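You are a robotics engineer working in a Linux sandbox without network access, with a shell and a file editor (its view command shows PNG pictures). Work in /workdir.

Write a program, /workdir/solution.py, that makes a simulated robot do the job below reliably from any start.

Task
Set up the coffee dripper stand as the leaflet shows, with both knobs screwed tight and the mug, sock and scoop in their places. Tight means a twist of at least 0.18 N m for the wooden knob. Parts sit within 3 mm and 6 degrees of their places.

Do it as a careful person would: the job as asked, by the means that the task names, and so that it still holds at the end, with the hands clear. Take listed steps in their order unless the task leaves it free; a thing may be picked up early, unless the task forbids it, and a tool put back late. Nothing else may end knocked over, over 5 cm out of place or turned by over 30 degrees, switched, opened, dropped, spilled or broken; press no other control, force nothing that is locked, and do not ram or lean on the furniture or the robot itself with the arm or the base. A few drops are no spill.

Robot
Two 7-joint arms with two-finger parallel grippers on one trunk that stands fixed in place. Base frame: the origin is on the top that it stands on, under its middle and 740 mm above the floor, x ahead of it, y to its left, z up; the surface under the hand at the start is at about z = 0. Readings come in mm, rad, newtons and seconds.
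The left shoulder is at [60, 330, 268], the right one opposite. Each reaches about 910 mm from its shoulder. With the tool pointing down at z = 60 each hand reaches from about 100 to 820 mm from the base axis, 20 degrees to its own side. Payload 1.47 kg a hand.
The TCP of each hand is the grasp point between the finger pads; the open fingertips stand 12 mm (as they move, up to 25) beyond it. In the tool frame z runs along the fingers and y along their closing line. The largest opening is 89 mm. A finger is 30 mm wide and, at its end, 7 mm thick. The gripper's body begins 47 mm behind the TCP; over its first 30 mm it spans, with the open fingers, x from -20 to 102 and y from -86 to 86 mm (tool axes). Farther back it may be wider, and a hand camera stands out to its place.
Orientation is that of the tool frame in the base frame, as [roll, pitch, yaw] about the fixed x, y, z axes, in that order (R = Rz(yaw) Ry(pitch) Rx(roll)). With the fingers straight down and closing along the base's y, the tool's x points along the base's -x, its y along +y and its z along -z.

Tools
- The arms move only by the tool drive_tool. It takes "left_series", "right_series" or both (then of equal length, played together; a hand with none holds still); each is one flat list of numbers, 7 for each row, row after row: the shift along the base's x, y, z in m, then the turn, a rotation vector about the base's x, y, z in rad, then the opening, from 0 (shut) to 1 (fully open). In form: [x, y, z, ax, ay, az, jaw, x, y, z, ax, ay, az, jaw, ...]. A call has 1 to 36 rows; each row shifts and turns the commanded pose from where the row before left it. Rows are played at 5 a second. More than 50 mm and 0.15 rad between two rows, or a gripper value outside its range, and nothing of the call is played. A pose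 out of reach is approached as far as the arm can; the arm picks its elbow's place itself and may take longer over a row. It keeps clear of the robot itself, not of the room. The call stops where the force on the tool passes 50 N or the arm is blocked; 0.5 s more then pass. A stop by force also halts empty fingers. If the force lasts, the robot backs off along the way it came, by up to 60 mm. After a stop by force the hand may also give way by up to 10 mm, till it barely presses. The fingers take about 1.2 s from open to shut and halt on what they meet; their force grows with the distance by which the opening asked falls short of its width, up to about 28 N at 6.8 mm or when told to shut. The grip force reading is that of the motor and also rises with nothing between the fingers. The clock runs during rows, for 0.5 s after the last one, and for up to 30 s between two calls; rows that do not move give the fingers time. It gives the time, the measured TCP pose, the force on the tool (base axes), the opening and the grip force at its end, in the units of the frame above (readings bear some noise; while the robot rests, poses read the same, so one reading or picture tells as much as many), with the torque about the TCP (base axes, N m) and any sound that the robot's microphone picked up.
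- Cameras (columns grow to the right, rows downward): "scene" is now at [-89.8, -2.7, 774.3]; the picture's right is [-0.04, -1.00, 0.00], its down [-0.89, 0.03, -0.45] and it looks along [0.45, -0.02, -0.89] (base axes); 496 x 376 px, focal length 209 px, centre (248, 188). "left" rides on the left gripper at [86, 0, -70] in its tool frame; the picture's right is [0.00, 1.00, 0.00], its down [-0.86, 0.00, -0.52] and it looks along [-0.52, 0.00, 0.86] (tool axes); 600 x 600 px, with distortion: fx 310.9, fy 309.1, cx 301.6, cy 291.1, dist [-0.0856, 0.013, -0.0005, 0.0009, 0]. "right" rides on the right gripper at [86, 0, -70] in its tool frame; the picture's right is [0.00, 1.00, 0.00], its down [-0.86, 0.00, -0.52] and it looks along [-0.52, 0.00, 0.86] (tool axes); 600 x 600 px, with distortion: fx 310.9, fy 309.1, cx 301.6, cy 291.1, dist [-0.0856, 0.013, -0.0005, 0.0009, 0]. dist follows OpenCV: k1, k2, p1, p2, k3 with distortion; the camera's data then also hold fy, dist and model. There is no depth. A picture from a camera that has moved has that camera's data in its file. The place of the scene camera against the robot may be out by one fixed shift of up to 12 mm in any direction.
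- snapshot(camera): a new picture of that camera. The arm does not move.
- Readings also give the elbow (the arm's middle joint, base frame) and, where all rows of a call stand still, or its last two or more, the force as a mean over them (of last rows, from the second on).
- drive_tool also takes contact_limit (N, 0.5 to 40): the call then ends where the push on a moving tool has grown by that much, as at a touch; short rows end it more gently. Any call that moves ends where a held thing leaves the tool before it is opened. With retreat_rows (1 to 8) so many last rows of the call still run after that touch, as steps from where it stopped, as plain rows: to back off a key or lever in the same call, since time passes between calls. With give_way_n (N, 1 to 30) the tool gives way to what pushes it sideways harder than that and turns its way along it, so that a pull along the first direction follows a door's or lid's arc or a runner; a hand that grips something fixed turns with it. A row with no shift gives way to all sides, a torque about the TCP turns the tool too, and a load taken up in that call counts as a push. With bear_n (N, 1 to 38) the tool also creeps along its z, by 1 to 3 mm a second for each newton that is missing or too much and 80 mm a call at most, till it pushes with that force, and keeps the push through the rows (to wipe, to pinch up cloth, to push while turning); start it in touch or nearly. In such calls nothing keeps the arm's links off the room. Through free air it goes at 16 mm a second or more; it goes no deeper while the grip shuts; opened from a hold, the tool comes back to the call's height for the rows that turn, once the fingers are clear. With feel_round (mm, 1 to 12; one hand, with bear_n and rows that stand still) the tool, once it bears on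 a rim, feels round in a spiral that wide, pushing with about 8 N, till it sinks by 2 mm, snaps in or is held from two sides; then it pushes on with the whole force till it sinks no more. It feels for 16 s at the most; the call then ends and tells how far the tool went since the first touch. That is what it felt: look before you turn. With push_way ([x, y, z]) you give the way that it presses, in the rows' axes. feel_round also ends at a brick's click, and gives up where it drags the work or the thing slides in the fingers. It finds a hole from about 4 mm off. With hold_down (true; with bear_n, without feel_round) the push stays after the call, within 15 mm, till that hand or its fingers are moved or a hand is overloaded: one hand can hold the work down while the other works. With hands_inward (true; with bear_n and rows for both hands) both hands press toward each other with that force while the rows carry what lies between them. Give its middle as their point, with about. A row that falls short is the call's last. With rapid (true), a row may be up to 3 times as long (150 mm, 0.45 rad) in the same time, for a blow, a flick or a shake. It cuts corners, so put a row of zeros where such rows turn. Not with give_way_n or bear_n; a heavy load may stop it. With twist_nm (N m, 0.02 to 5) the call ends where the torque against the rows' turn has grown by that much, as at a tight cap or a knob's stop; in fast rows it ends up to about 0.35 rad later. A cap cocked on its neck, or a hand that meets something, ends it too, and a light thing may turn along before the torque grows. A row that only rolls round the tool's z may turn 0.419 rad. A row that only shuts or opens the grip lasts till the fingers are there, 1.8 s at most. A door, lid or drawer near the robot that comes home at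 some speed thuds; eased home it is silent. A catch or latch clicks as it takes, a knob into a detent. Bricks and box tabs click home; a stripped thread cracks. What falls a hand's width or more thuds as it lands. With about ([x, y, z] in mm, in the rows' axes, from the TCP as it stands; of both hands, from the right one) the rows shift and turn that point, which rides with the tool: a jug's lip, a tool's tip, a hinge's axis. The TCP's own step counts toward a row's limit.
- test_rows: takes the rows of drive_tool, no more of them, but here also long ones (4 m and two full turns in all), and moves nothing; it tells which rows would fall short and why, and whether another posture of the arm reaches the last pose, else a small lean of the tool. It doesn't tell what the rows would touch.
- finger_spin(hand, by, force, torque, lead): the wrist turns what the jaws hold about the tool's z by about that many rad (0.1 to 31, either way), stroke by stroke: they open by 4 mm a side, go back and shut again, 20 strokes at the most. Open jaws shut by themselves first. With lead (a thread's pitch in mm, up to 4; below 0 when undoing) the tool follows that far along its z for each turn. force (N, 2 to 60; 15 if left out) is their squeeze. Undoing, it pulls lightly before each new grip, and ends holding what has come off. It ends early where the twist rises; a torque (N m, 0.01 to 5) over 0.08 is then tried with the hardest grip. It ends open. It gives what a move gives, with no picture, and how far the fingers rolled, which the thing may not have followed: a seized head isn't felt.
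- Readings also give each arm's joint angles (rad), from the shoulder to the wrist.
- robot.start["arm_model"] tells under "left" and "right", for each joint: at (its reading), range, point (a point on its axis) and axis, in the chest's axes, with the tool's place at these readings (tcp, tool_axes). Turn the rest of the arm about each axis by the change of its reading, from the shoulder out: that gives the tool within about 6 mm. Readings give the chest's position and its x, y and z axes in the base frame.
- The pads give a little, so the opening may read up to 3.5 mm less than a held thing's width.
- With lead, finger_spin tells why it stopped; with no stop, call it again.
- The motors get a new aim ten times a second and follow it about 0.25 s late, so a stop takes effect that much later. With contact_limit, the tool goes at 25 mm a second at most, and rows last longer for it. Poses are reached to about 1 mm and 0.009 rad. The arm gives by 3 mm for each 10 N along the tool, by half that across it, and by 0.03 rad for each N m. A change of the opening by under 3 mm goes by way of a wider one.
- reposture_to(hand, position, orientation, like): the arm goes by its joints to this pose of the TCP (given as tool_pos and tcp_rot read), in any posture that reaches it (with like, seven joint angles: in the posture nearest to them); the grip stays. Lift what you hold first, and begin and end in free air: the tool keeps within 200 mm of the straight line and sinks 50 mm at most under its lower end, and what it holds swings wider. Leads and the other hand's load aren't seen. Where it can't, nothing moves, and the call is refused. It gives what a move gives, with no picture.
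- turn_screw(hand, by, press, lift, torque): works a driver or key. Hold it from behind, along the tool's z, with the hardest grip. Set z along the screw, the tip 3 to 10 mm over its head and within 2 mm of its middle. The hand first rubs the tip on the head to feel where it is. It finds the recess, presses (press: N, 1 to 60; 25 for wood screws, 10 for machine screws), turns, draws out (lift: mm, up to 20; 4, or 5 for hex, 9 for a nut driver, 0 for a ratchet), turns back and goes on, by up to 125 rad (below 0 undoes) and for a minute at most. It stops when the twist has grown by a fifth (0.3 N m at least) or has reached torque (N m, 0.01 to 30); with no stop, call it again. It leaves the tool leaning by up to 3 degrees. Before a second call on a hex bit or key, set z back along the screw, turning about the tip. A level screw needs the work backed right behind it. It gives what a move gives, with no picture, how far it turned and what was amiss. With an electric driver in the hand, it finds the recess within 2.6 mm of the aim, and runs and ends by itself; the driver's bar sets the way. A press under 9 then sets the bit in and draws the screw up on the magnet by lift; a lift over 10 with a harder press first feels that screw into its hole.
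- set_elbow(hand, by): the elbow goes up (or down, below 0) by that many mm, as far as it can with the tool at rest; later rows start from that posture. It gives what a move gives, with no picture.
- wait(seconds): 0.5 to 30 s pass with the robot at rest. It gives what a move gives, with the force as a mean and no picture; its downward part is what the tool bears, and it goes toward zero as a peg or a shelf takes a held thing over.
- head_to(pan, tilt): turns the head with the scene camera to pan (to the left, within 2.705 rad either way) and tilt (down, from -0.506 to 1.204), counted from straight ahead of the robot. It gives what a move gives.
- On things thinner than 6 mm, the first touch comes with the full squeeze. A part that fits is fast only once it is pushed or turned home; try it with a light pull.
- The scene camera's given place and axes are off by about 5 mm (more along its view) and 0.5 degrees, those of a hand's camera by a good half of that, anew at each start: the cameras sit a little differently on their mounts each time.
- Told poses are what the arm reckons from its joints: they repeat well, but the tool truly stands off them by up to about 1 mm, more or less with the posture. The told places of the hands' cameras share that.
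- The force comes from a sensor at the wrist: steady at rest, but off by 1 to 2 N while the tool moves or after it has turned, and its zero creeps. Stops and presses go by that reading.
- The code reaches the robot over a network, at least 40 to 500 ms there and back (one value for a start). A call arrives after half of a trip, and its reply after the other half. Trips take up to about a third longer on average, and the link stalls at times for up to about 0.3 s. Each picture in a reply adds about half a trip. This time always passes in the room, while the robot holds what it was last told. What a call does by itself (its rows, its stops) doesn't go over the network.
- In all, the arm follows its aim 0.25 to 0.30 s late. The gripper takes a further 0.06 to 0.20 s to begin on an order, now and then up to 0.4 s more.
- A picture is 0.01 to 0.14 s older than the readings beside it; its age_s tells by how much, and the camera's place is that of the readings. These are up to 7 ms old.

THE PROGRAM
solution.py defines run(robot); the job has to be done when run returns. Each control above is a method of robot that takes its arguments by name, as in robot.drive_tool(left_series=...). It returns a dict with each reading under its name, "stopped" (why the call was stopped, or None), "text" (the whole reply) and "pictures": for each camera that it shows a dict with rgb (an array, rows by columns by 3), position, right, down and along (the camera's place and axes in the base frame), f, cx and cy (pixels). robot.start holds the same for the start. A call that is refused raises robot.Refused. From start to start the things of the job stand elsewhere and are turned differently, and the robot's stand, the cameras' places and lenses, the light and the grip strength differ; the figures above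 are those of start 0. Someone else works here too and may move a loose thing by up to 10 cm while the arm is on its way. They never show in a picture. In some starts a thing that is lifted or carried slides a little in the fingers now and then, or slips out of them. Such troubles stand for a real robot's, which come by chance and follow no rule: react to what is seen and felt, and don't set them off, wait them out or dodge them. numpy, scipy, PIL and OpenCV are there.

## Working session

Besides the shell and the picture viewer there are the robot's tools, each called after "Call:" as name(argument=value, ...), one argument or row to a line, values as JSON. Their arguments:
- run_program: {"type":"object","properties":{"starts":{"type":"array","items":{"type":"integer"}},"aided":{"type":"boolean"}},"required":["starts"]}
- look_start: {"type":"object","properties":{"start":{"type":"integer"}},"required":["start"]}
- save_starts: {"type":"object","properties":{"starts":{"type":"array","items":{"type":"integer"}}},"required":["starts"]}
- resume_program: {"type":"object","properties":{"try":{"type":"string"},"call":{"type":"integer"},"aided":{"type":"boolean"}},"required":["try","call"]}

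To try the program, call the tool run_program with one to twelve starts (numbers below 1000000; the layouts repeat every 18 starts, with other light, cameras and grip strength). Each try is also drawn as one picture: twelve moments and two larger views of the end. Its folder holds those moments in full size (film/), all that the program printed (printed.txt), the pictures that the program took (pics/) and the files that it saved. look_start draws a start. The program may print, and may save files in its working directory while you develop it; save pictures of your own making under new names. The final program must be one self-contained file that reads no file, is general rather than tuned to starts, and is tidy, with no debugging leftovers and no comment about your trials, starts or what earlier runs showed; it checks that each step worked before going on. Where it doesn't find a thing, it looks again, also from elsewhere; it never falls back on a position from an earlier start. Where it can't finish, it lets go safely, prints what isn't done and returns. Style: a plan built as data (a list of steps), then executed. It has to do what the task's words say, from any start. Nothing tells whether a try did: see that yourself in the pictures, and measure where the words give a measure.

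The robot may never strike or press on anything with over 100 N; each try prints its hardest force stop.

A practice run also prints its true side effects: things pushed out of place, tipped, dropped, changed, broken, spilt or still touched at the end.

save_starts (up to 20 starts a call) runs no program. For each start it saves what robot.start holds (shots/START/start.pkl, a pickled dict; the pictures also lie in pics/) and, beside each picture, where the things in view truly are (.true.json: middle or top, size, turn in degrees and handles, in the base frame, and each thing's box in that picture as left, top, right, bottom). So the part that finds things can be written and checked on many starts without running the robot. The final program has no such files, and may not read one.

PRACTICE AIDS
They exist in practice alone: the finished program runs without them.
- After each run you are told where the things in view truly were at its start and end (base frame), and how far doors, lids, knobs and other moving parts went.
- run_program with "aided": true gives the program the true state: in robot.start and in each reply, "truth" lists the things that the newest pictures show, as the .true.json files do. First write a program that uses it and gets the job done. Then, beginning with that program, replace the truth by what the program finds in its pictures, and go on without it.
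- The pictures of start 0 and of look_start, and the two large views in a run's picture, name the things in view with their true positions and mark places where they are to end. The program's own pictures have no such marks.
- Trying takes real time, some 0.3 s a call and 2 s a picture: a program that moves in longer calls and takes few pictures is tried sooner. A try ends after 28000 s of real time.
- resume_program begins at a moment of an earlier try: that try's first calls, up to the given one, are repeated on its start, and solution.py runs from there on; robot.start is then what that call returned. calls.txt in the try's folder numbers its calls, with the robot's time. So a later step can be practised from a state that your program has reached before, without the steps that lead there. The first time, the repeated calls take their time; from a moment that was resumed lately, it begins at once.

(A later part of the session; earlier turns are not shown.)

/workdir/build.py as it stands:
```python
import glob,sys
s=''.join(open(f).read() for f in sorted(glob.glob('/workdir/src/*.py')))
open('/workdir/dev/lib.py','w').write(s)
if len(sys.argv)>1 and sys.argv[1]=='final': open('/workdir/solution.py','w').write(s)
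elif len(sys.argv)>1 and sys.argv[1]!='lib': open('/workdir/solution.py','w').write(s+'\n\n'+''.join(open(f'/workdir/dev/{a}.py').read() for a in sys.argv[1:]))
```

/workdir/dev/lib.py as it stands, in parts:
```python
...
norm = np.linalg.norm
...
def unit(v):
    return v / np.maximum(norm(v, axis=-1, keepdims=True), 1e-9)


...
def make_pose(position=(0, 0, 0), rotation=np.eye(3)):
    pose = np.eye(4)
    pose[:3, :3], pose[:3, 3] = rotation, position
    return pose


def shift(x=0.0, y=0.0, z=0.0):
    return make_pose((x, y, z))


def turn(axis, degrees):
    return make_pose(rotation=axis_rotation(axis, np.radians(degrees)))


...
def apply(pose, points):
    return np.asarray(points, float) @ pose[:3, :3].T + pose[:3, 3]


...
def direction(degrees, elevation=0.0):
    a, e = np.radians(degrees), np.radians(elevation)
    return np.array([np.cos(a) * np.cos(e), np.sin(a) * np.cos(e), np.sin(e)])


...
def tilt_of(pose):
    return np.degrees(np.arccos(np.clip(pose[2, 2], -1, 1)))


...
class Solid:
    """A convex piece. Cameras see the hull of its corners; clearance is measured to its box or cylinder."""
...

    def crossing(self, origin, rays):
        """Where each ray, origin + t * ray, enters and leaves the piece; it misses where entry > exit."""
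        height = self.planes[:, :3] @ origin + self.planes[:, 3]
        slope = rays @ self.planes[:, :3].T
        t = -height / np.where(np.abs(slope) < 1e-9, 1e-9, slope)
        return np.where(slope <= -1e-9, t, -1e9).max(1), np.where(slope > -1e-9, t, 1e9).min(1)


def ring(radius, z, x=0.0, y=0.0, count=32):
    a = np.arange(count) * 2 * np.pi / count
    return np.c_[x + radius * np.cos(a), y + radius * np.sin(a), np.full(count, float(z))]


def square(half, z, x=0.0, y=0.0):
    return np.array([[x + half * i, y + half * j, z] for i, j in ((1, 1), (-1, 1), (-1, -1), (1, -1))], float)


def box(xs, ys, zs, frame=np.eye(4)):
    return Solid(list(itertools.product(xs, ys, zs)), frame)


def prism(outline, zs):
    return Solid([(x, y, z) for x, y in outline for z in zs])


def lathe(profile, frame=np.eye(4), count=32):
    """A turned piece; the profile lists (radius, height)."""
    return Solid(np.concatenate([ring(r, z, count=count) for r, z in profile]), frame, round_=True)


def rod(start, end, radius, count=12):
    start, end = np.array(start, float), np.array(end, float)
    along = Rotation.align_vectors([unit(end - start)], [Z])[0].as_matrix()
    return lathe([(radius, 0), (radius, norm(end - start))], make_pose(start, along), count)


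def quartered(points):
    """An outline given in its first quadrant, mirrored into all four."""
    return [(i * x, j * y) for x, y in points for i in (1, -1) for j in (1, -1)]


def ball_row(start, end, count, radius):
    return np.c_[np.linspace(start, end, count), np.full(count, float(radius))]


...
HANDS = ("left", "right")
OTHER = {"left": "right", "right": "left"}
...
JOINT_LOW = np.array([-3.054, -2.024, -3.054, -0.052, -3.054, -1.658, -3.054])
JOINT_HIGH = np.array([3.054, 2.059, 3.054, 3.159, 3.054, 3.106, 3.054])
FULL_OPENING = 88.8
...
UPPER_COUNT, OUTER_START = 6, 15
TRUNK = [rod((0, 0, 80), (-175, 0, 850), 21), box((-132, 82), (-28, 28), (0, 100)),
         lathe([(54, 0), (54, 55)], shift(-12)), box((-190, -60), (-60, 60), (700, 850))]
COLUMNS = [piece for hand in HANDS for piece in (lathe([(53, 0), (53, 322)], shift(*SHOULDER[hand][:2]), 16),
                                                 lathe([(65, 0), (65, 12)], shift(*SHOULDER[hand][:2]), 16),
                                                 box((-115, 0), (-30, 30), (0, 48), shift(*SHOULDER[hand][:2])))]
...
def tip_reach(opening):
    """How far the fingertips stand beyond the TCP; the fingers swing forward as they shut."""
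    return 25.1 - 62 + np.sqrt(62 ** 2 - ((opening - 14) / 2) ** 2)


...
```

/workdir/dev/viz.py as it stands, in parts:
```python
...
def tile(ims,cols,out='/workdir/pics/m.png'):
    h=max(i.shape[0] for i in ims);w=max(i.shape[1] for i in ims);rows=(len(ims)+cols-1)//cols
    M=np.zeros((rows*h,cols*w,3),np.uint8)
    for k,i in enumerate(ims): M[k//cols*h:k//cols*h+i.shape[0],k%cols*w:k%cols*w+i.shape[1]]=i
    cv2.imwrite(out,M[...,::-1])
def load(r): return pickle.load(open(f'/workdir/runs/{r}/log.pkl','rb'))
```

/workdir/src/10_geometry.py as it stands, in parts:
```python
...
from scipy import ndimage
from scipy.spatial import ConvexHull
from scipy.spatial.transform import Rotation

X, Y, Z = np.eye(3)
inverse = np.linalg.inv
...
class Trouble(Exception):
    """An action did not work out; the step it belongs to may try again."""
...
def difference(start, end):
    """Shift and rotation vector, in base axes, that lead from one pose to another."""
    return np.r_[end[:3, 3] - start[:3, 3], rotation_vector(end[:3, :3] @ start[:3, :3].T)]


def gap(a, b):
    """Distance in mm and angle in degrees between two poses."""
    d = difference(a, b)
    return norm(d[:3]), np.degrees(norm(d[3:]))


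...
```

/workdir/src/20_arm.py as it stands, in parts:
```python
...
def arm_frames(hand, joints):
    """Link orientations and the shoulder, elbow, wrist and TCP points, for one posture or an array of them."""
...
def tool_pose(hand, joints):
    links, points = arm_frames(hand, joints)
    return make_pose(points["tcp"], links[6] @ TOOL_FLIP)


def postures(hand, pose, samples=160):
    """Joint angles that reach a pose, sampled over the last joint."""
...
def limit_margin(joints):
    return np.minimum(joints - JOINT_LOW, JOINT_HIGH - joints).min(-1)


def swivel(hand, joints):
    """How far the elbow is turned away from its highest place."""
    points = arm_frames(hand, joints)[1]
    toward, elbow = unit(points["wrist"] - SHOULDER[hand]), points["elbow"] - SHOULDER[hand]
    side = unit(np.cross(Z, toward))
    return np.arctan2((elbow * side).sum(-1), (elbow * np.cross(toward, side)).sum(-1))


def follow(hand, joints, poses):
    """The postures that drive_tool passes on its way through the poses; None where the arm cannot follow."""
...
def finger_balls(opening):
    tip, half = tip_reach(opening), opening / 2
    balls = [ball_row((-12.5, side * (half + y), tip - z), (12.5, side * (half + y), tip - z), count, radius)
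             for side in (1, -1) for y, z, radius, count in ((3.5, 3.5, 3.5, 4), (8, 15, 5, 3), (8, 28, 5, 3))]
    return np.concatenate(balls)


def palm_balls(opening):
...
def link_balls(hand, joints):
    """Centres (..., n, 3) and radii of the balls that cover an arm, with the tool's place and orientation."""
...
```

View /workdir/pics/m.png

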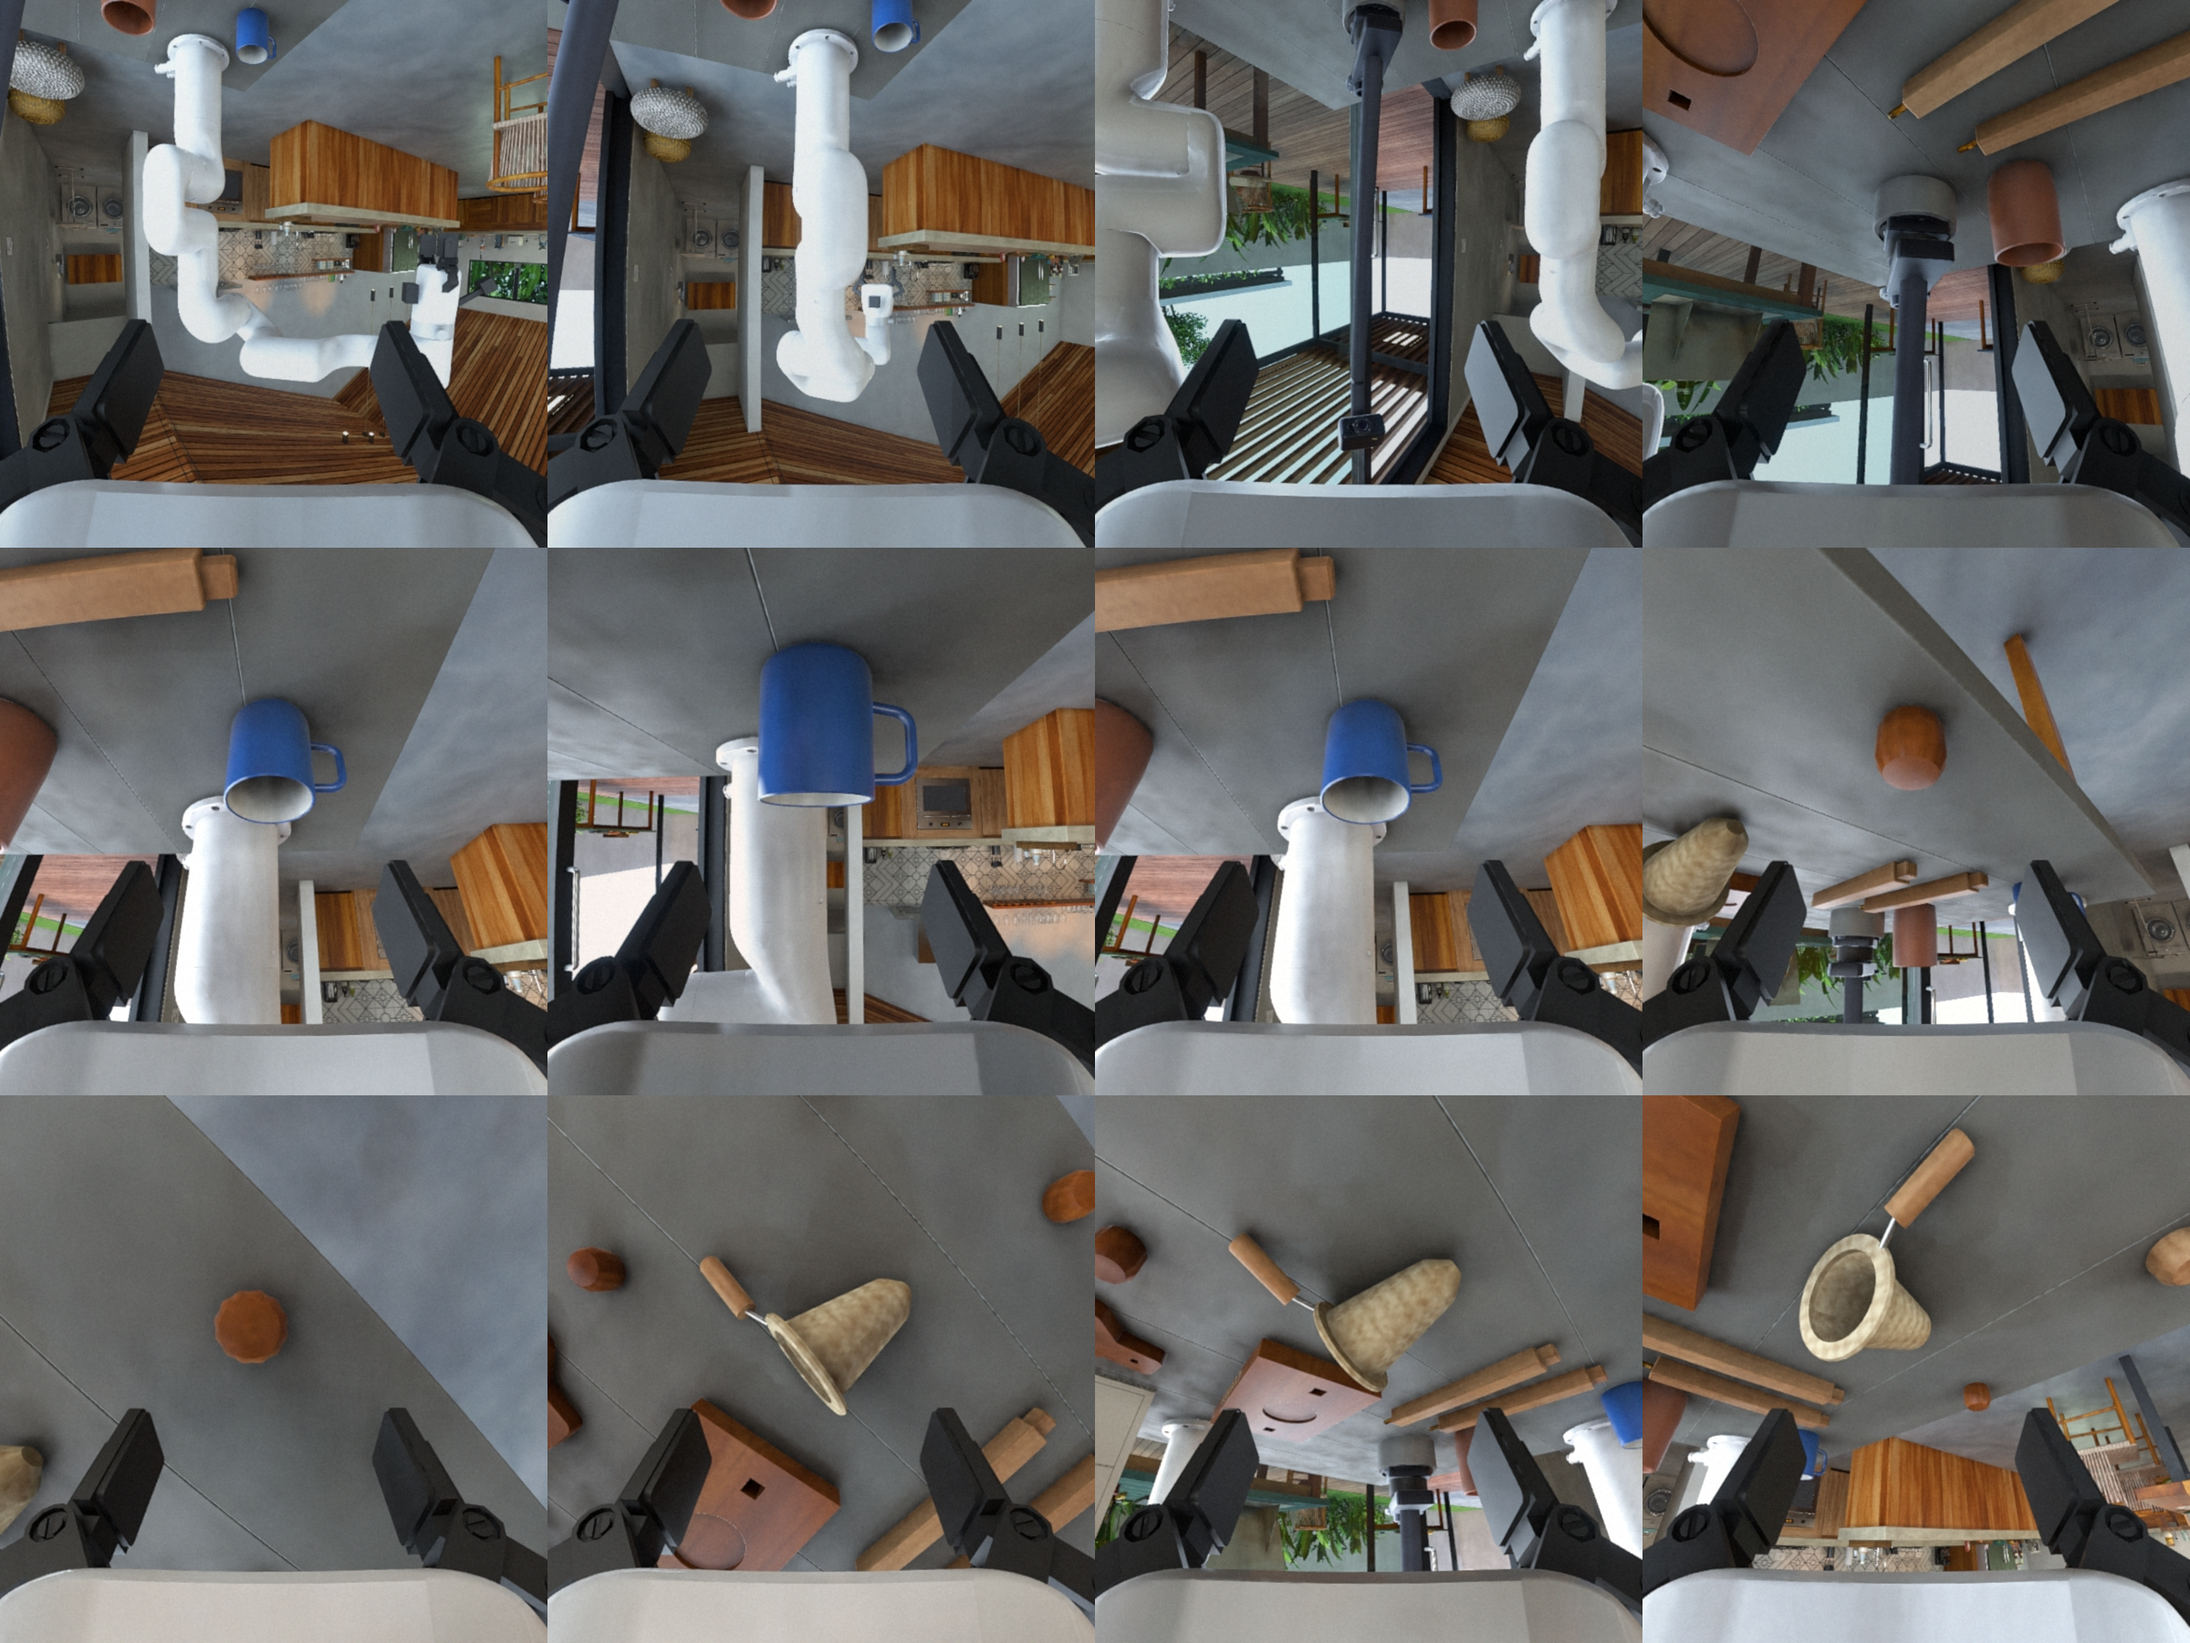

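```bash
cd /workdir; cat > src/30_parts.py <<'E'


# ----------------------------------------------------------------------------------------------------- the things

@dataclass
class Grasp:
    pose: np.ndarray
    width: float
    opening: float
    cost: float


def pinches(point, down, closing, reach, leans, width, opening, slide=12.0, cost=0.0):
    """Grasps at a point, one pair for each lean; the lowest finger corner passes the point by `reach` along `down`."""
    point, down, closing = (np.array(v, float) for v in (point, down, closing))
    along, found = np.cross(closing, down), []
    for lean in leans:
        cos, sin = np.cos(np.radians(lean)), np.sin(np.radians(lean))
        approach = down * cos + along * sin
        tcp = point - down * (tip_reach(width) * cos + 16 * abs(sin) - reach) - along * slide * sin
        for y in (closing, -closing):
            pose = make_pose(tcp, np.c_[np.cross(y, approach), y, approach])
            found.append(Grasp(pose, width, opening, cost + abs(lean) / 100))
    return found


class Shape:
    """A kind of thing in its own frame: what it looks like, how it can lie on a table and where it can be held.

    pieces maps a colour to convex solids, and holes are cut out of them. downs are the directions on which it can
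    lie, twins the poses in which it is the same, lookalikes those that only a close look tells apart.
    """

    def __init__(self, pieces, holes=(), downs=(-Z,), heights=(), twins=(), lookalikes=(), spins=False, balls=(),
                 grasps=()):
        self.solids = [solid for solids in pieces.values() for solid in solids]
        self.colours = [colour for colour, solids in pieces.items() for _ in solids]
        self.holes, self.grasps, self.spins = list(holes), list(grasps), spins
        self.twins, self.lookalikes = [np.eye(4), *twins], list(lookalikes)
        self.balls = np.concatenate(balls) if len(balls) else np.zeros((0, 4))
        self.corners = np.concatenate([solid.corners for solid in self.solids])
        self.centre = (self.corners.min(0) + self.corners.max(0)) / 2
        self.radius = norm(self.corners - self.centre, axis=1).max()
        self.rests = [self.resting_on(np.array(down, float)) for down in downs]
        self.starts = self.rests + [shift(z=height) for height in heights]
        self.dots, self.normals, self.dot_colours, self.dot_area = self.sprinkle(700)

    def resting_on(self, down):
        faces = ConvexHull(self.corners).equations
        face = faces[np.argmax(faces[:, :3] @ down)]
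        return make_pose((0, 0, -face[3]), Rotation.align_vectors([-Z], [face[:3]])[0].as_matrix())

    def sprinkle(self, count):
        """Points spread evenly over the outer surface, with their normals, colours and the area that each stands for."""
        triangles, normals, owners = [], [], []
        for index, solid in enumerate(self.solids):
            hull = ConvexHull(solid.corners)
            triangles += list(solid.corners[hull.simplices])
            normals += list(hull.equations[:, :3])
            owners += [index] * len(hull.simplices)
        triangles, random = np.array(triangles), np.random.default_rng(0)
        areas = norm(np.cross(triangles[:, 1] - triangles[:, 0], triangles[:, 2] - triangles[:, 0]), axis=1) / 2
        chosen = random.choice(len(areas), count, p=areas / areas.sum())
        dots = np.einsum("nk,nkj->nj", random.dirichlet(np.ones(3), count), triangles[chosen])
        normals = np.array(normals)[chosen]
        keep = np.ones(count, bool)
        for solid in self.solids:
            keep &= ~solid.contains(dots + 0.5 * normals)
        for hole in self.holes:
            keep &= ~hole.contains(dots - 0.5 * normals)
        colours = np.array(self.colours)[np.array(owners)[chosen]]
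        return dots[keep], normals[keep], colours[keep], areas.sum() / count

    def distance(self, points):
        distance = np.min([solid.distance(points) for solid in self.solids], axis=0)
        for hole in self.holes:
            distance = np.maximum(distance, -hole.distance(points))
        return distance

    def first_hit(self, origin, rays):
        """The least t at which origin + t * ray is inside the material."""
        spans = [hole.crossing(origin, rays) for hole in self.holes]
        first = np.full(len(rays), np.inf)
        for solid in self.solids:
            enter, leave = solid.crossing(origin, rays)
            for hole_enter, hole_leave in spans:
                enter = np.where((hole_enter <= enter + 1e-6) & (enter <= hole_leave), hole_leave, enter)
            first = np.where((enter < leave - 1e-6) & (leave > 0), np.minimum(first, enter), first)
        return first


class Hole(Solid):
    """A convex cut between two rims; each rim is an edge that cameras can see, unless it is marked as faint."""

    def __init__(self, mouth, floor, through=False, faint=False):
        outward = unit(mouth.mean(0) - floor.mean(0))
        super().__init__(np.r_[mouth + 30 * outward, mouth, floor - 30 * through * outward], round_=len(mouth) > 4)
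        self.rims = [] if faint else [mouth, floor] if through else [mouth]


def bevelled(half, z, bevel=1.0):
    return [(x, y, z) for x, y in quartered([(half, half - bevel), (half - bevel, half)])]


def round_grasps(point, azimuths, reach, leans, width, opening, **options):
    """Pinches from above across a thing that is round about its z."""
    return [grasp for azimuth in azimuths
            for grasp in pinches(point, -Z, direction(azimuth), reach, leans, width, opening, **options)]


POST_X, POST_Y, BASE_HEIGHT, TOP_HEIGHT = 68.0, 5.0, 22.0, 14.0
TENON, SHOULDER_HEIGHT, STUD_TIP = 15.0, 200.0, 222.0
SCOOP_HOLE = (68.0, -44.0)

BASE = Shape(
    {"red wood": [box((-95, 95), (-65, 65), (0, BASE_HEIGHT))]},
    holes=[Hole(square(6.65, BASE_HEIGHT, x, POST_Y), square(6.65, 5, x, POST_Y)) for x in (-POST_X, POST_X)] + [
        Hole(ring(5.4, BASE_HEIGHT, *SCOOP_HOLE, 16), ring(5.4, 4, *SCOOP_HOLE, 16)),
        Hole(ring(30.75, BASE_HEIGHT, 0, POST_Y), ring(30.75, 18, 0, POST_Y), faint=True)],
    lookalikes=[turn(2, 180)])

MUG = Shape(
    {"blue": [lathe([(25.5, 0), (28.5, 3), (28.5, 66)]), rod((28, 0, 55), (47, 0, 55), 2.75),
              rod((49.3, 0, 53), (49.3, 0, 22), 2.75), rod((28, 0, 17), (47, 0, 20), 2.75)]},
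    holes=[Hole(ring(26, 66), ring(26, 3), faint=True)],
    downs=[-Z, (0.5, 0.87, 0), (0.5, -0.87, 0)],
    balls=[np.c_[ring(19, z, count=8), np.full(8, 10)] for z in (10, 33, 56)] + [ball_row((45, 0, 22), (45, 0, 52), 3, 8)],
    grasps=round_grasps((0, 0, 48), (60, 75, 90, 105, 120), 10, (0, 20, -20, 45, -45), 57, 82))

POST = Shape(
    {"light wood": [Solid(bevelled(10, TENON) + bevelled(10, SHOULDER_HEIGHT)),
                    Solid(bevelled(5.8, 0, 0.5) + bevelled(6.5, 1, 0.5) + bevelled(6.5, TENON, 0.5))],
     "brass": [lathe([(3, SHOULDER_HEIGHT), (3, STUD_TIP)], count=16)]},
    downs=[X], twins=[turn(2, angle) for angle in (90, 180, 270)], lookalikes=[shift(z=215) @ turn(1, 180)],
    balls=[ball_row((0, 0, 25), (0, 0, 190), 12, 11), ball_row((0, 0, 7), (0, 0, 215), 2, 7)],
    grasps=[grasp for a in (0, 90, 180, 270) for grasp in pinches(
        (0, 0, 113), direction(a), direction(a + 90), 8.5, (0, 15, 30, 45), 20, 40)])

TOP = Shape(
    {"red wood": [prism(quartered([(88, 12), (86, 17), (81, 19)]), (0, TOP_HEIGHT)),
                  prism(quartered([(47, 19), (26, 45.5)]), (0, TOP_HEIGHT))]},
    holes=[Hole(ring(r, TOP_HEIGHT, x, count=n), ring(r, 0, x, count=n), through=True)
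           for r, x, n in ((30, 0, 32), (3.65, POST_X, 12), (3.65, -POST_X, 12))],
    twins=[turn(2, 180)],
    balls=[ball_row((-79, y, 7), (79, y, 7), 10, 9) for y in (-11, 11)] + [np.c_[ring(39, 7, count=14), np.full(14, 9)]],
    grasps=[grasp for side in (1, -1) for grasp in pinches((0, side * 35.7, 7), -Z, Y, 5.5, (0, 15, -15), 20.6, 36)])

KNOB = Shape(
    {"red wood": [lathe([(11.5, 0), (13.8, 3), (13.8, 19), (11, 25)], count=24)]},
    downs=[-Z, X, Z], spins=True, balls=[ball_row((0, 0, 12.5), (0, 0, 12.5), 1, 12.5)],
    grasps=round_grasps((0, 0, 12.5), range(0, 180, 30), 7, (0,), 27.5, 50)
    + pinches((0, 0, 12.5), -Z, Y, 11, (45, -45), 27.5, 50, slide=25)
    + pinches((0, 0, 12.5), Z, Y, 11, (45, -45), 27.5, 50, slide=25))

SOCK = Shape(
    {"cloth": [lathe([(36, 0), (37, 1.5), (37, 3.5), (36, 5)]), lathe([(28, 0), (15, -68), (5, -80)])],
     "light wood": [rod((0, -50, 9), (0, -95, 9), 7, 16)]},
    holes=[Hole(ring(27, 5), ring(13, -66), faint=True)],
    downs=[(0.89, -0.33, -0.31), (-0.89, -0.33, -0.31), Z], heights=(92, 81),
    balls=[np.c_[ring(33, 3, count=12), np.full(12, 5)], ball_row((0, -45, 9), (0, -88, 9), 4, 7),
           [(0, 0, -12, 26), (0, 0, -35, 21), (0, 0, -55, 17), (0, 0, -68, 12)]],
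    grasps=[grasp for roll in (0, 20, -20, 40, -40, 55, -55, 70, -70, 85, -85, 180) for grasp in pinches(
        (0, -71, 9), apply(turn(1, roll), -Z), apply(turn(1, roll), X), 8, (0, 20, -20, 40, -40), 14, 34,
        cost=abs(roll) / 200)])

SCOOP = Shape(
    {"light wood": [lathe([(3, 0), (5, 2.5), (5, 80)], count=16),
                    lathe([(17, -10), (17, -2), (15.5, 5), (12, 10)], shift(z=94) @ turn(0, -90))]},
    downs=[(0, -1, -0.07), (0, 1, -0.07)],
    balls=[ball_row((0, 0, 5), (0, 0, 72), 7, 5), [(x, 0, 94 + z, 10) for x in (-6, 6) for z in (-6, 6)]],
    grasps=[grasp for side in (1, -1) for grasp in pinches((0, 0, 94), side * Y, X, 7, (0, 20, -20, 35, -35, 50, -50),
                                                           34, 52, slide=16)]
    + [grasp for side in (1, -1) for grasp in pinches((0, 0, 94), side * X, Y, 14, (20, -20, 35, -35, 50, -50), 20, 38)])

BEAKER = Shape({"clay": [lathe([(31, 0), (34.5, 6), (34.5, 92)])]}, holes=[Hole(ring(30, 92), ring(30, 6), faint=True)],
               spins=True)

BLOCK = Shape({"red wood": [box((-30, 30), (-30, 30), (0, 26))]})

LEAFLET = Shape({"paper": [box((-210, 210), (0, 3), (0, 306), shift(y=-96.5) @ turn(0, -30))]})
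LEAFLET_PROP = [box((-210, 210), (-60, 97), (0, 40)), box((-210, 210), (0, 97), (0, 160)),
                box((-210, 210), (40, 70), (0, 262))]


@dataclass(eq=False)
class Thing:
    """A thing in the room. While a hand holds it, in_tool is its pose in that hand's tool frame."""
    name: str
    shape: Shape
    pose: np.ndarray = None
    holder: str = None
    in_tool: np.ndarray = None
    seat: np.ndarray = None

    @property
    def centre(self):
        return apply(self.pose, self.shape.centre)
E
python3 - <<'E'
s=open('/workdir/src/10_geometry.py').read()
s=s.replace('''    def crossing(self''','''    def contains(self, points):
        return (points @ self.planes[:, :3].T + self.planes[:, 3]).max(-1) < 0

    def crossing(self''')
open('/workdir/src/10_geometry.py','w').write(s)
E
python3 build.py; cd dev; time python3 -c "
from lib import *
np.set_printoptions(precision=2,suppress=True)
for n in 'BASE MUG POST TOP KNOB SOCK SCOOP BEAKER BLOCK LEAFLET'.split():
    s=globals()[n]; print(n,len(s.dots),len(s.grasps),[ (round(tilt_of(r)),apply(r,s.centre)[2].round(1)) for r in s.rests])
"
cat > /tmp/a.py <<'E'
import sys; sys.path.insert(0,'/workdir/dev')
from viz import *
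L=load('003_start0')
tile([list(l['pictures'].values())[0]['rgb'] for l in L[5:25]],5)
E
python3 /tmp/a.py
```

```text
BASE 659 0 [(0, np.float64(11.0))]
MUG 611 50 [(0, np.float64(33.0)), (90, np.float64(22.3)), (90, np.float64(22.3))]
POST 684 32 [(90, np.float64(10.0))]
TOP 444 12 [(0, np.float64(7.0))]
KNOB 700 20 [(0, np.float64(12.5)), (90, np.float64(13.7)), (180, np.float64(12.5))]
SOCK 495 120 [(72, np.float64(15.7)), (72, np.float64(15.7)), (173, np.float64(44.9))]
SCOOP 682 52 [(86, np.float64(8.5)), (86, np.float64(8.3))]
BEAKER 627 0 [(0, np.float64(46.0))]
BLOCK 700 0 [(0, np.float64(13.0))]
LEAFLET 700 0 [(30, np.float64(153.0))]
real	0m0.893s
user	0m0.774s
sys	0m0.097s
```

View /workdir/pics/m.png

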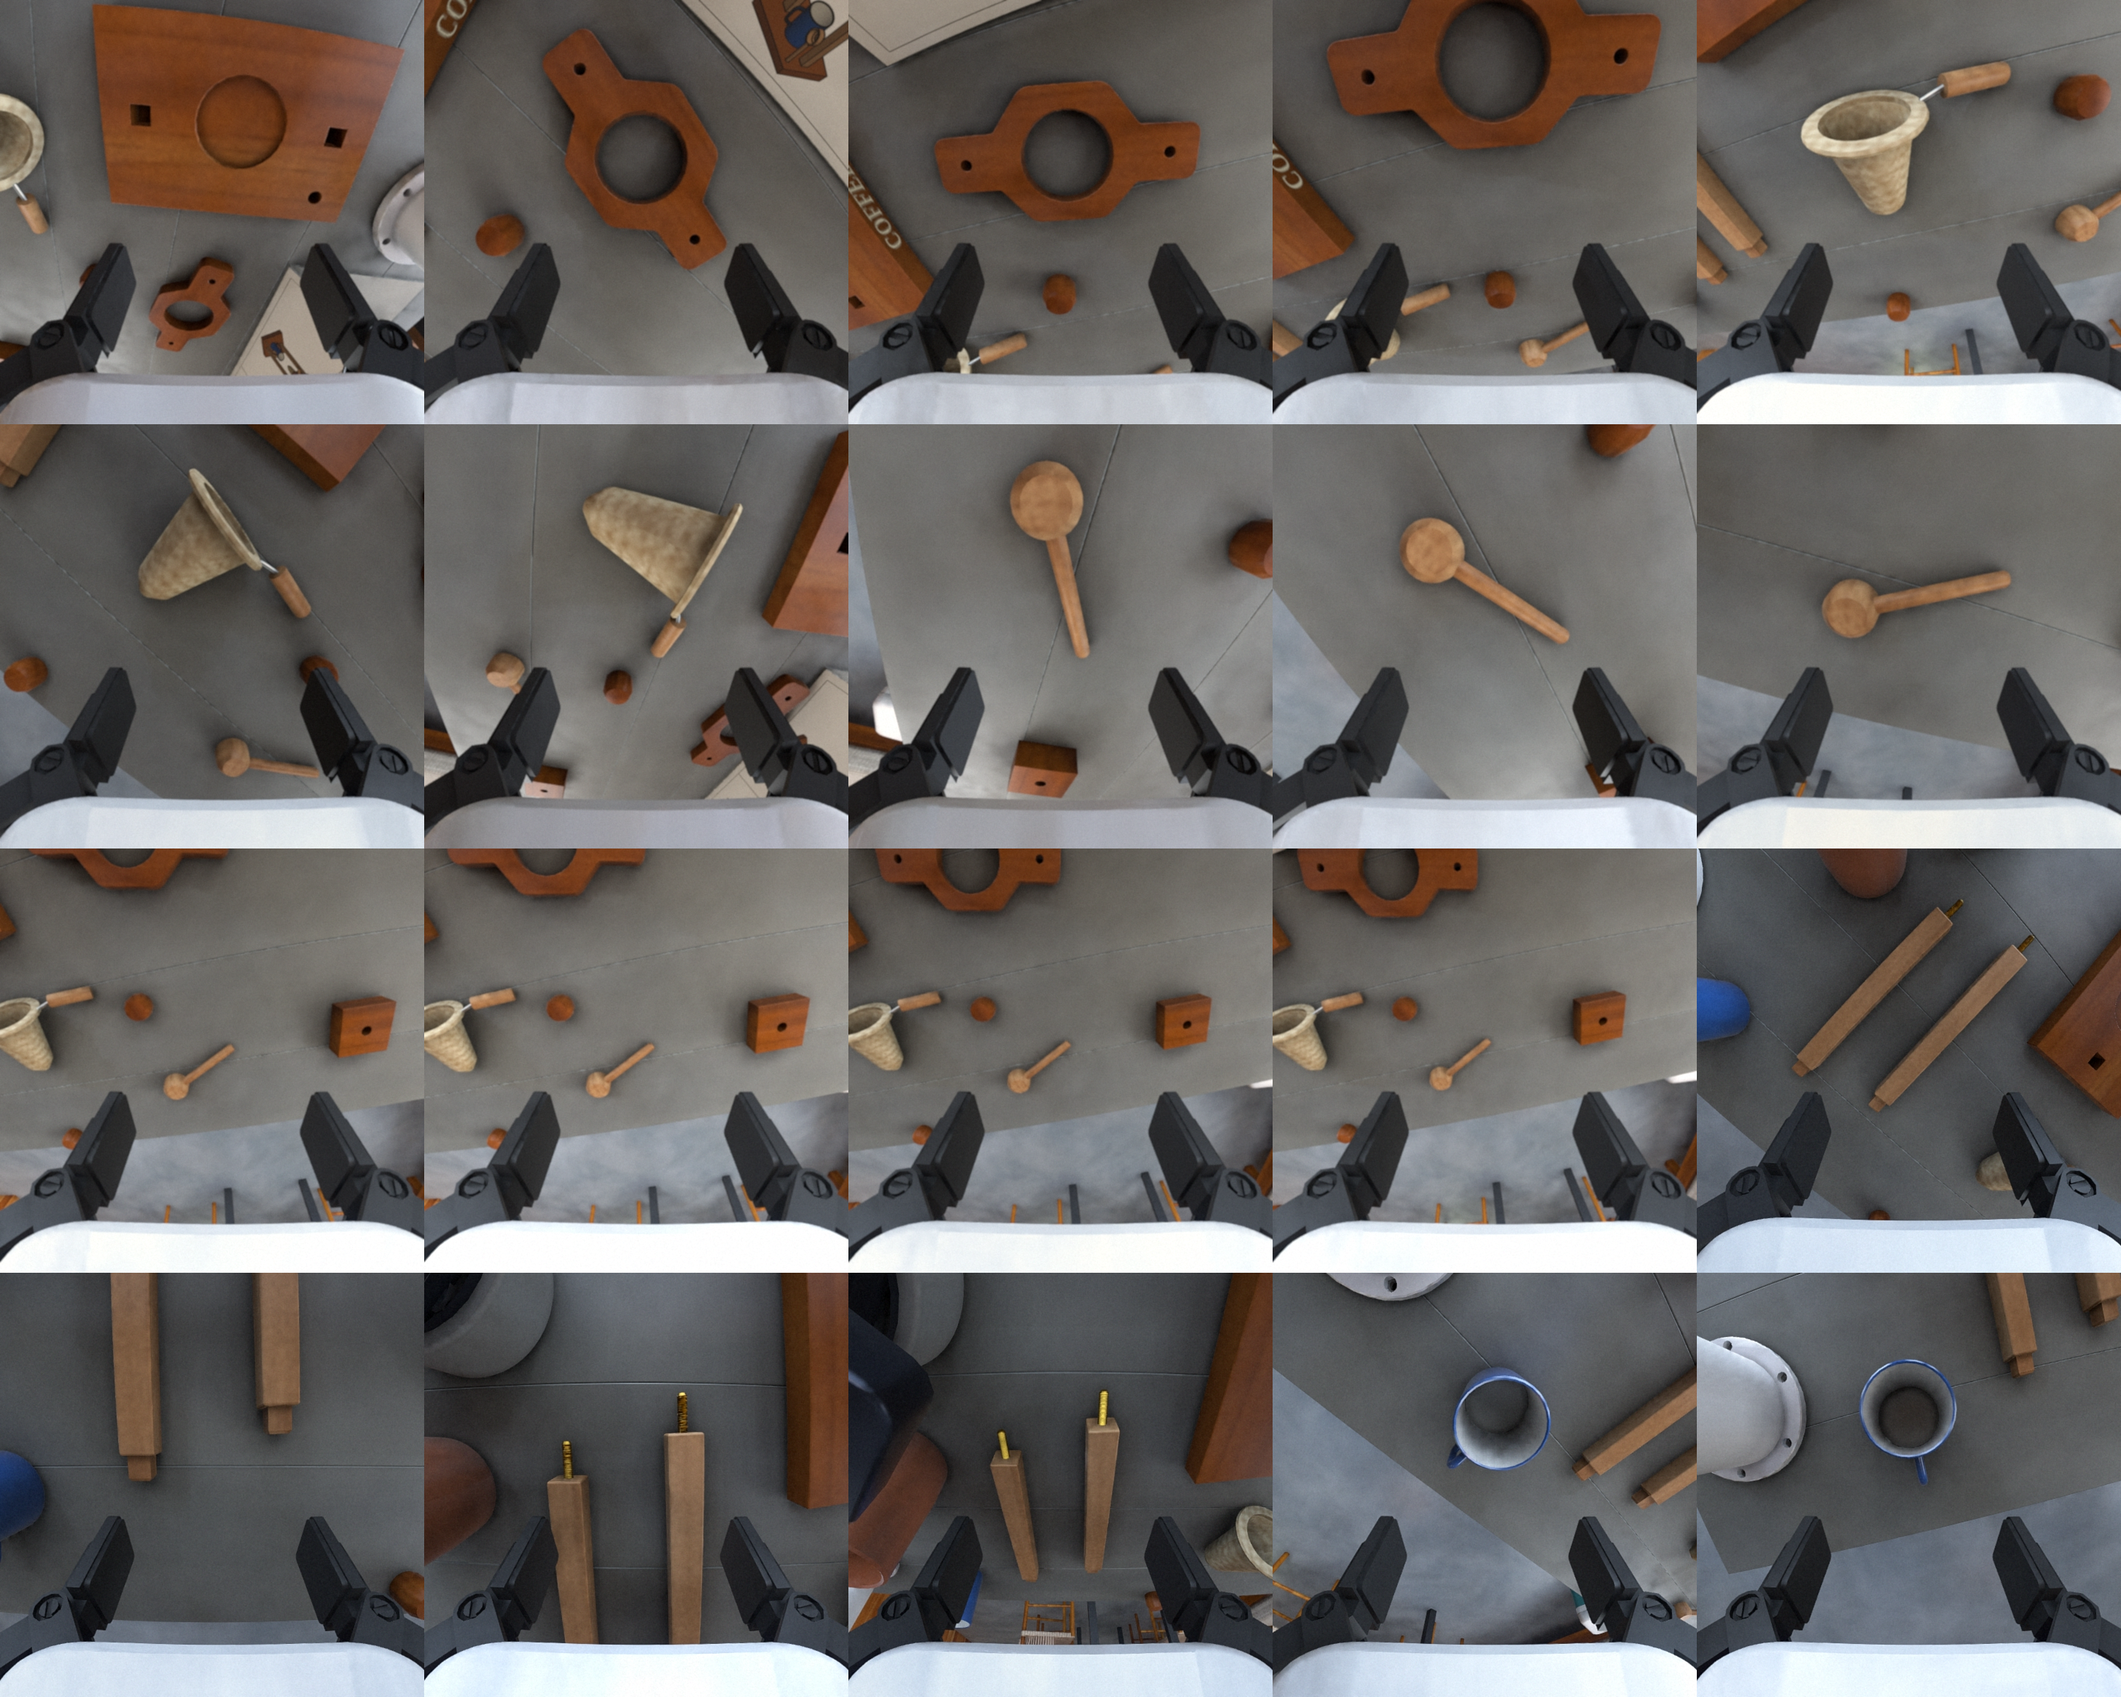

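```bash
cd /workdir; python3 - <<'E'
s=open('/workdir/src/30_parts.py').read()
s=s.replace('''shift(y=-96.5) @ turn(0, -30))]})''','''shift(y=-96.5) @ turn(0, -30))]},
                downs=(), heights=(0,))''')
open('/workdir/src/30_parts.py','w').write(s)
s=open('/workdir/src/10_geometry.py').read()
s=s.replace("from scipy.spatial import ConvexHull\n","from scipy.spatial import ConvexHull\nfrom scipy.spatial.distance import cdist\n")
open('/workdir/src/10_geometry.py','w').write(s)
E
cat > src/40_world.py <<'E'


# ------------------------------------------------------------------------------------- what is where, and room to move

TABLE_HALF = np.array([600.0, 375.0])
WALL_BEHIND_TABLE = 90.0
FAR = 40.0
TRAVEL_SLACK = 14.0
JOINT_LEVER = np.array([750, 750, 550, 550, 300, 300, 150.0])


class World:
    """The program's belief: the table (x along it, y toward the wall), the things, and the state of both arms."""

    def __init__(self):
        self.table = None
        self.things = [Thing(name, shape) for name, shape in (
            ("leaflet", LEAFLET), ("base", BASE), ("top", TOP), ("post A", POST), ("post B", POST), ("mug", MUG),
            ("beaker", BEAKER), ("sock", SOCK), ("block", BLOCK), ("scoop", SCOOP), ("knob A", KNOB),
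            ("knob B", KNOB))]
        self.joints, self.tool, self.opening = {}, {}, {}

    def __getitem__(self, name):
        return next(thing for thing in self.things if thing.name == name)

    def located(self):
        return [thing for thing in self.things if thing.pose is not None]

    def load_of(self, hand):
        return next((thing for thing in self.things if thing.holder == hand), None)

    def inside_table(self, points):
        """How far points lie inside the table's outline; negative beyond it."""
        return (TABLE_HALF - np.abs(apply(inverse(self.table), points)[..., :2])).min(-1)

    def arm_balls(self, hand):
        centres, radii, _, _ = link_balls(hand, self.joints[hand])
        gripper = np.r_[palm_balls(self.opening[hand]), finger_balls(self.opening[hand])]
        return np.r_[np.c_[centres, radii], np.c_[apply(self.tool[hand], gripper[:, :3]), gripper[:, 3]]]


class Mover:
    """Measures the room around one arm, with its fingers at some opening and perhaps a load in them.

    A clearance is what is left after the safety margins, so anything from zero up is fine. `seating` leaves the load
    itself out, for moves that end in touch; `alone` assumes that the other arm will have made way.
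    """

    def __init__(self, world, hand, opening, load=None, in_tool=None, slack=0.0, seating=False, alone=False):
        self.world, self.hand, self.slack = world, hand, slack
        groups = [palm_balls(opening) + (0, 0, 0, 4), finger_balls(opening) + (0, 0, 0, 0.5)]
        if load and not seating:
            groups.append(np.c_[apply(in_tool, load.shape.balls[:, :3]), load.shape.balls[:, 3]])
        self.balls = np.concatenate(groups) + (0, 0, 0, slack)
        self.obstacles = [(inverse(thing.pose), thing.centre, thing.shape.radius, thing.shape, 0.0)
                          for thing in world.located() if thing is not load and thing.shape is not LEAFLET]
        self.obstacles += [(np.eye(4), solid.frame[:3, 3], solid.radius, solid, 3.0) for solid in TRUNK]
        leaflet = world["leaflet"].pose
        if leaflet is not None:
            self.obstacles += [(inverse(leaflet), apply(leaflet, solid.frame[:3, 3]), solid.radius, solid, 10.0)
                               for solid in LEAFLET.solids + LEAFLET_PROP]
        self.columns = [(np.eye(4), solid.frame[:3, 3], solid.radius, solid, 2.0) for solid in COLUMNS]
        self.other_arm = None if alone else world.arm_balls(OTHER[hand])

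    def room(self, points, radii, columns=True):
        """Least clearance of each set of balls, points (n, balls, 3), to all that is not this arm."""
        wall = TABLE_HALF[1] + WALL_BEHIND_TABLE - (points - self.world.table[:3, 3]) @ self.world.table[:3, 1]
        left = np.minimum(np.minimum(points[..., 2], wall) - radii, FAR).ravel()
        flat, needed = points.reshape(-1, 3), np.tile(radii, len(points))
        obstacles = self.obstacles + (self.columns if columns else [])
        near = cdist([o[1] for o in obstacles], flat) - needed < np.array([[o[2] + o[4] + FAR] for o in obstacles])
        for (to_local, _, _, body, margin), rows in zip(obstacles, near):
            if rows.any():
                left[rows] = np.minimum(left[rows], body.distance(apply(to_local, flat[rows])) - needed[rows] - margin)
        if self.other_arm is not None:
            left = np.minimum(left, (cdist(flat, self.other_arm[:, :3]) - self.other_arm[:, 3]).min(1) - needed - 6)
        return left.reshape(len(points), -1).min(1)

    def hand_points(self, positions, rotations):
        return self.balls[:, :3] @ np.swapaxes(rotations, 1, 2) + positions[:, None]

    def hand_room(self, poses):
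        poses = np.asarray(poses)
        return self.room(self.hand_points(poses[:, :3, 3], poses[:, :3, :3]), self.balls[:, 3])

    def arm_room(self, joints):
        centres, radii, positions, rotations = link_balls(self.hand, joints)
        points = np.concatenate([centres, self.hand_points(positions, rotations)], 1)
        needed = np.r_[radii + 10 + self.slack / 2, self.balls[:, 3]]
        own = norm(points[:, OUTER_START:, None] - centres[:, None, :UPPER_COUNT + 1], axis=-1)
        own = (own - needed[OUTER_START:, None] - radii[:UPPER_COUNT + 1]).min((1, 2))
        return np.min([own, self.room(points[:, :UPPER_COUNT], needed[:UPPER_COUNT], columns=False),
                       self.room(points[:, UPPER_COUNT:], needed[UPPER_COUNT:])], axis=0)

    def ranked_postures(self, pose):
        """The postures that reach a pose with room to spare, the most comfortable first, and their costs."""
        joints = postures(self.hand, pose, 120)
        cost = (0.5 * swivel(self.hand, joints) ** 2 + 4 * np.maximum(0.4 - limit_margin(joints), 0)
                + 3 * np.maximum(0.25 - np.abs(joints[:, 1]), 0) + 2 * np.maximum(0.3 - np.abs(joints[:, 5]), 0)
                + 0.12 * (joints[:, [2, 4]] ** 2).sum(1)
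                + np.abs(joints - self.world.joints[self.hand]) @ JOINT_LEVER / 12000)
        joints, cost = joints[cost < 5], cost[cost < 5]
        if not len(joints):
            return joints, cost
        room = self.arm_room(joints)
        cost = cost + (FAR - room) / 80
        order = [i for i in np.argsort(cost) if room[i] >= 0]
        return joints[order], cost[order]

    def can_follow(self, joints, poses, tolerance=0.0):
        passed = follow(self.hand, joints, poses)
        return passed is not None and self.arm_room(passed).min() >= -tolerance

    def route(self, start, goal):
        """Postures that lead from start to goal by straight moves of the joints, or None."""
        ends = np.array([start, goal])
        ends_room = self.arm_room(ends)[:, None]

        def is_free(a, b):
            line = np.linspace(a, b, int(np.abs(b - a) @ JOINT_LEVER / 25) + 2)
            for samples in (line[3::7], line):
                if len(samples):
                    allowed = (ends_room - 1 + 0.04 * np.abs(samples - ends[:, None]) @ JOINT_LEVER).min(0)
                    if (self.arm_room(samples) < np.minimum(allowed, 0)).any():
                        return False
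            return True

        path = [start, goal] if is_free(start, goal) else grow_trees(start, goal, is_free)
        return path and shortened(path, is_free)


def grow_trees(start, goal, is_free, rounds=500):
    """Joins two postures by growing a random tree from each toward the other."""
    random = np.random.default_rng(1)
    trees = [[[start]], [[goal]]]

    def nearest(tree, target):
        return min(tree, key=lambda branch: np.abs(branch[-1] - target) @ JOINT_LEVER)

    for count in range(rounds):
        spread = 0.35 + count / 150
        target = start + random.random() * (goal - start) + random.normal(0, spread, 7)
        target = np.clip(target, JOINT_LOW + 0.15, JOINT_HIGH - 0.15)
        branch = nearest(trees[count % 2], target)
        step = target - branch[-1]
        node = branch[-1] + step * min(1.0, random.uniform(0.25, 0.9) / np.abs(step).max())
        if is_free(branch[-1], node):
            trees[count % 2].append(branch + [node])
            facing = nearest(trees[1 - count % 2], node)
            if is_free(node, facing[-1]):
                path = branch + [node] + facing[::-1]
                return path[::-1] if count % 2 else path
    return None


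def shortened(path, is_free):
    """Drops the corners of a path that are not needed and draws the others in."""
    for pull in (1.0, 0.6, 0.3, 1.0):
        index = 1
        while index < len(path) - 1:
            before, corner, after = path[index - 1:index + 2]
            if pull == 1.0 and is_free(before, after):
                path = path[:index] + path[index + 1:]
                continue
            drawn = corner + pull * ((before + after) / 2 - corner)
            if pull < 1.0 and is_free(before, drawn) and is_free(drawn, after):
                path = path[:index] + [drawn] + path[index + 1:]
            index += 1
    return path
E
cat > src/50_body.py <<'E'


# ------------------------------------------------------------------------------------------------- moving the robot

class Body:
    """Drives the robot and keeps the world's record of the arms up to date."""

    def __init__(self, robot, world):
        self.robot, self.world = robot, world
        self.readings = {}
        self.jaw = {hand: 1.0 for hand in HANDS}
        self.note(robot.start)

    def note(self, reply):
        self.readings.update(reply)
        for hand in HANDS:
            rotation = Rotation.from_euler("xyz", self.readings[hand + "_tcp_rot"]).as_matrix()
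            self.world.tool[hand] = make_pose(self.readings[hand + "_tool_pos"], rotation)
            self.world.joints[hand] = np.array(self.readings[hand + "_joint angles"])
            self.world.opening[hand] = self.readings[hand + "_opening"]
            load = self.world.load_of(hand)
            if load:
                load.pose = self.world.tool[hand] @ load.in_tool

    def call(self, control, **arguments):
        try:
            reply = getattr(self.robot, control)(**arguments)
        except self.robot.Refused as refusal:
            raise Trouble(f"{control} was refused: {refusal}") from None
        self.note(reply)
        return reply

    def mover(self, hand, **options):
        load = self.world.load_of(hand)
        return Mover(self.world, hand, self.world.opening[hand], load, load and load.in_tool, **options)

    def play(self, hand, steps, **options):
        """Plays rows of shifts (mm) and turns; tells why they were stopped, if they were."""
        for first in range(0, len(steps), 36):
            rows = [np.r_[step[:3] / 1000, step[3:], self.jaw[hand]] for step in steps[first:first + 36]]
            stopped = self.call("drive_tool", **{hand + "_series": np.ravel(rows).tolist()}, **options)["stopped"]
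            if stopped:
                return stopped
        return None

    def glide(self, hand, *poses, step=16.0, **options):
        """Moves the tool on straight lines through the poses; tells why it was stopped, if it was."""
        steps = []
        for start, end in zip((self.world.tool[hand], *poses), poses):
            change = difference(start, end)
            count = int(max(norm(change[:3]) / step, norm(change[3:]) / 0.1)) + 1
            steps += [change / count] * count
        return self.play(hand, steps, **options)

    def settle(self, hand, pose, tolerance=0.25):
        """Takes out what is left of the tool's distance from a pose that it has nearly reached."""
        for _ in range(4):
            distance, angle = gap(self.world.tool[hand], pose)
            if distance < tolerance and angle < tolerance:
                return
            self.play(hand, [difference(self.world.tool[hand], pose), np.zeros(6), np.zeros(6)])

    def set_opening(self, hand, opening):
        jaw = float(np.clip(opening / FULL_OPENING, 0, 1))
        if jaw != self.jaw[hand]:
            self.jaw[hand] = jaw
            self.play(hand, [np.zeros(6)] * 2)

    def travel(self, hand, goal):
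        """Goes through free air to a posture."""
        for _ in range(4):
            path = self.mover(hand, slack=TRAVEL_SLACK).route(self.world.joints[hand], goal)
            if path is None:
                raise Trouble(f"the {hand} arm finds no free way")
            if all(self.hop(hand, joints) or joints is goal for joints in waypoints(hand, path)):
                return
        raise Trouble(f"the {hand} arm does not take the postures asked of it")

    def hop(self, hand, joints):
        """One straight move of the joints; tells whether the arm took the posture that was asked."""
        pose, load = tool_pose(hand, joints), self.world.load_of(hand)
        reply = self.call("reposture_to", hand=hand, position=pose[:3, 3].tolist(), like=joints.tolist(),
                          orientation=Rotation.from_matrix(pose[:3, :3]).as_euler("xyz").tolist())
        if reply["stopped"]:
            raise Trouble(f"the {hand} arm was stopped on its way: {reply['stopped']}")
        if load:
            self.check_hold(hand)
        return np.abs(self.world.joints[hand] - joints).max() < 0.2

    def check_hold(self, hand):
        if self.world.opening[hand] < 5:
            load = self.world.load_of(hand)
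            load.holder = load.pose = None
            raise Trouble(f"the {load.name} slipped out of the fingers")


def waypoints(hand, path):
    """Cuts a path into moves so short that the tool stays near the straight line between their ends."""
    found = []
    for start, end in zip(path, path[1:]):
        for count in range(1, 9):
            line = np.linspace(start, end, 2 * count + 1)
            tcp = arm_frames(hand, line)[1]["tcp"]
            bulge = norm(tcp[1::2] - (tcp[:-1:2] + tcp[2::2]) / 2, axis=1).max()
            sag = (np.minimum(tcp[:-1:2, 2], tcp[2::2, 2]) - tcp[1::2, 2]).max()
            if bulge < 110 and sag < 25 and np.abs(end - start).max() / count < 2.2:
                break
        found += list(line[2:-1:2]) + [end]
    return found
E
python3 build.py
```

```text
(no output)
```

```bash
cd /workdir; cat > solution.py <<'E'
import pickle
def run(robot):
    st={k:v for k,v in robot.start.items() if k not in('pictures','arm_model')}
    log=[dict(tag='start',cam=c,pic=p,state=st,truth=robot.start.get('truth')) for c,p in robot.start['pictures'].items()]
    for pan in (-2.2,-1.1,0,1.1,2.2):
        st=robot.head_to(pan=pan,tilt=1.2)
        r=st if st.get('pictures') else robot.snapshot(camera='scene')
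        log.append(dict(tag='pan',cam='scene',pic=r['pictures']['scene'],state={k:v for k,v in st.items() if k!='pictures'},truth=r.get('truth')))
    print(list(st.keys()))
    pickle.dump(log,open('log.pkl','wb'))
E
```

```text
(no output)
```

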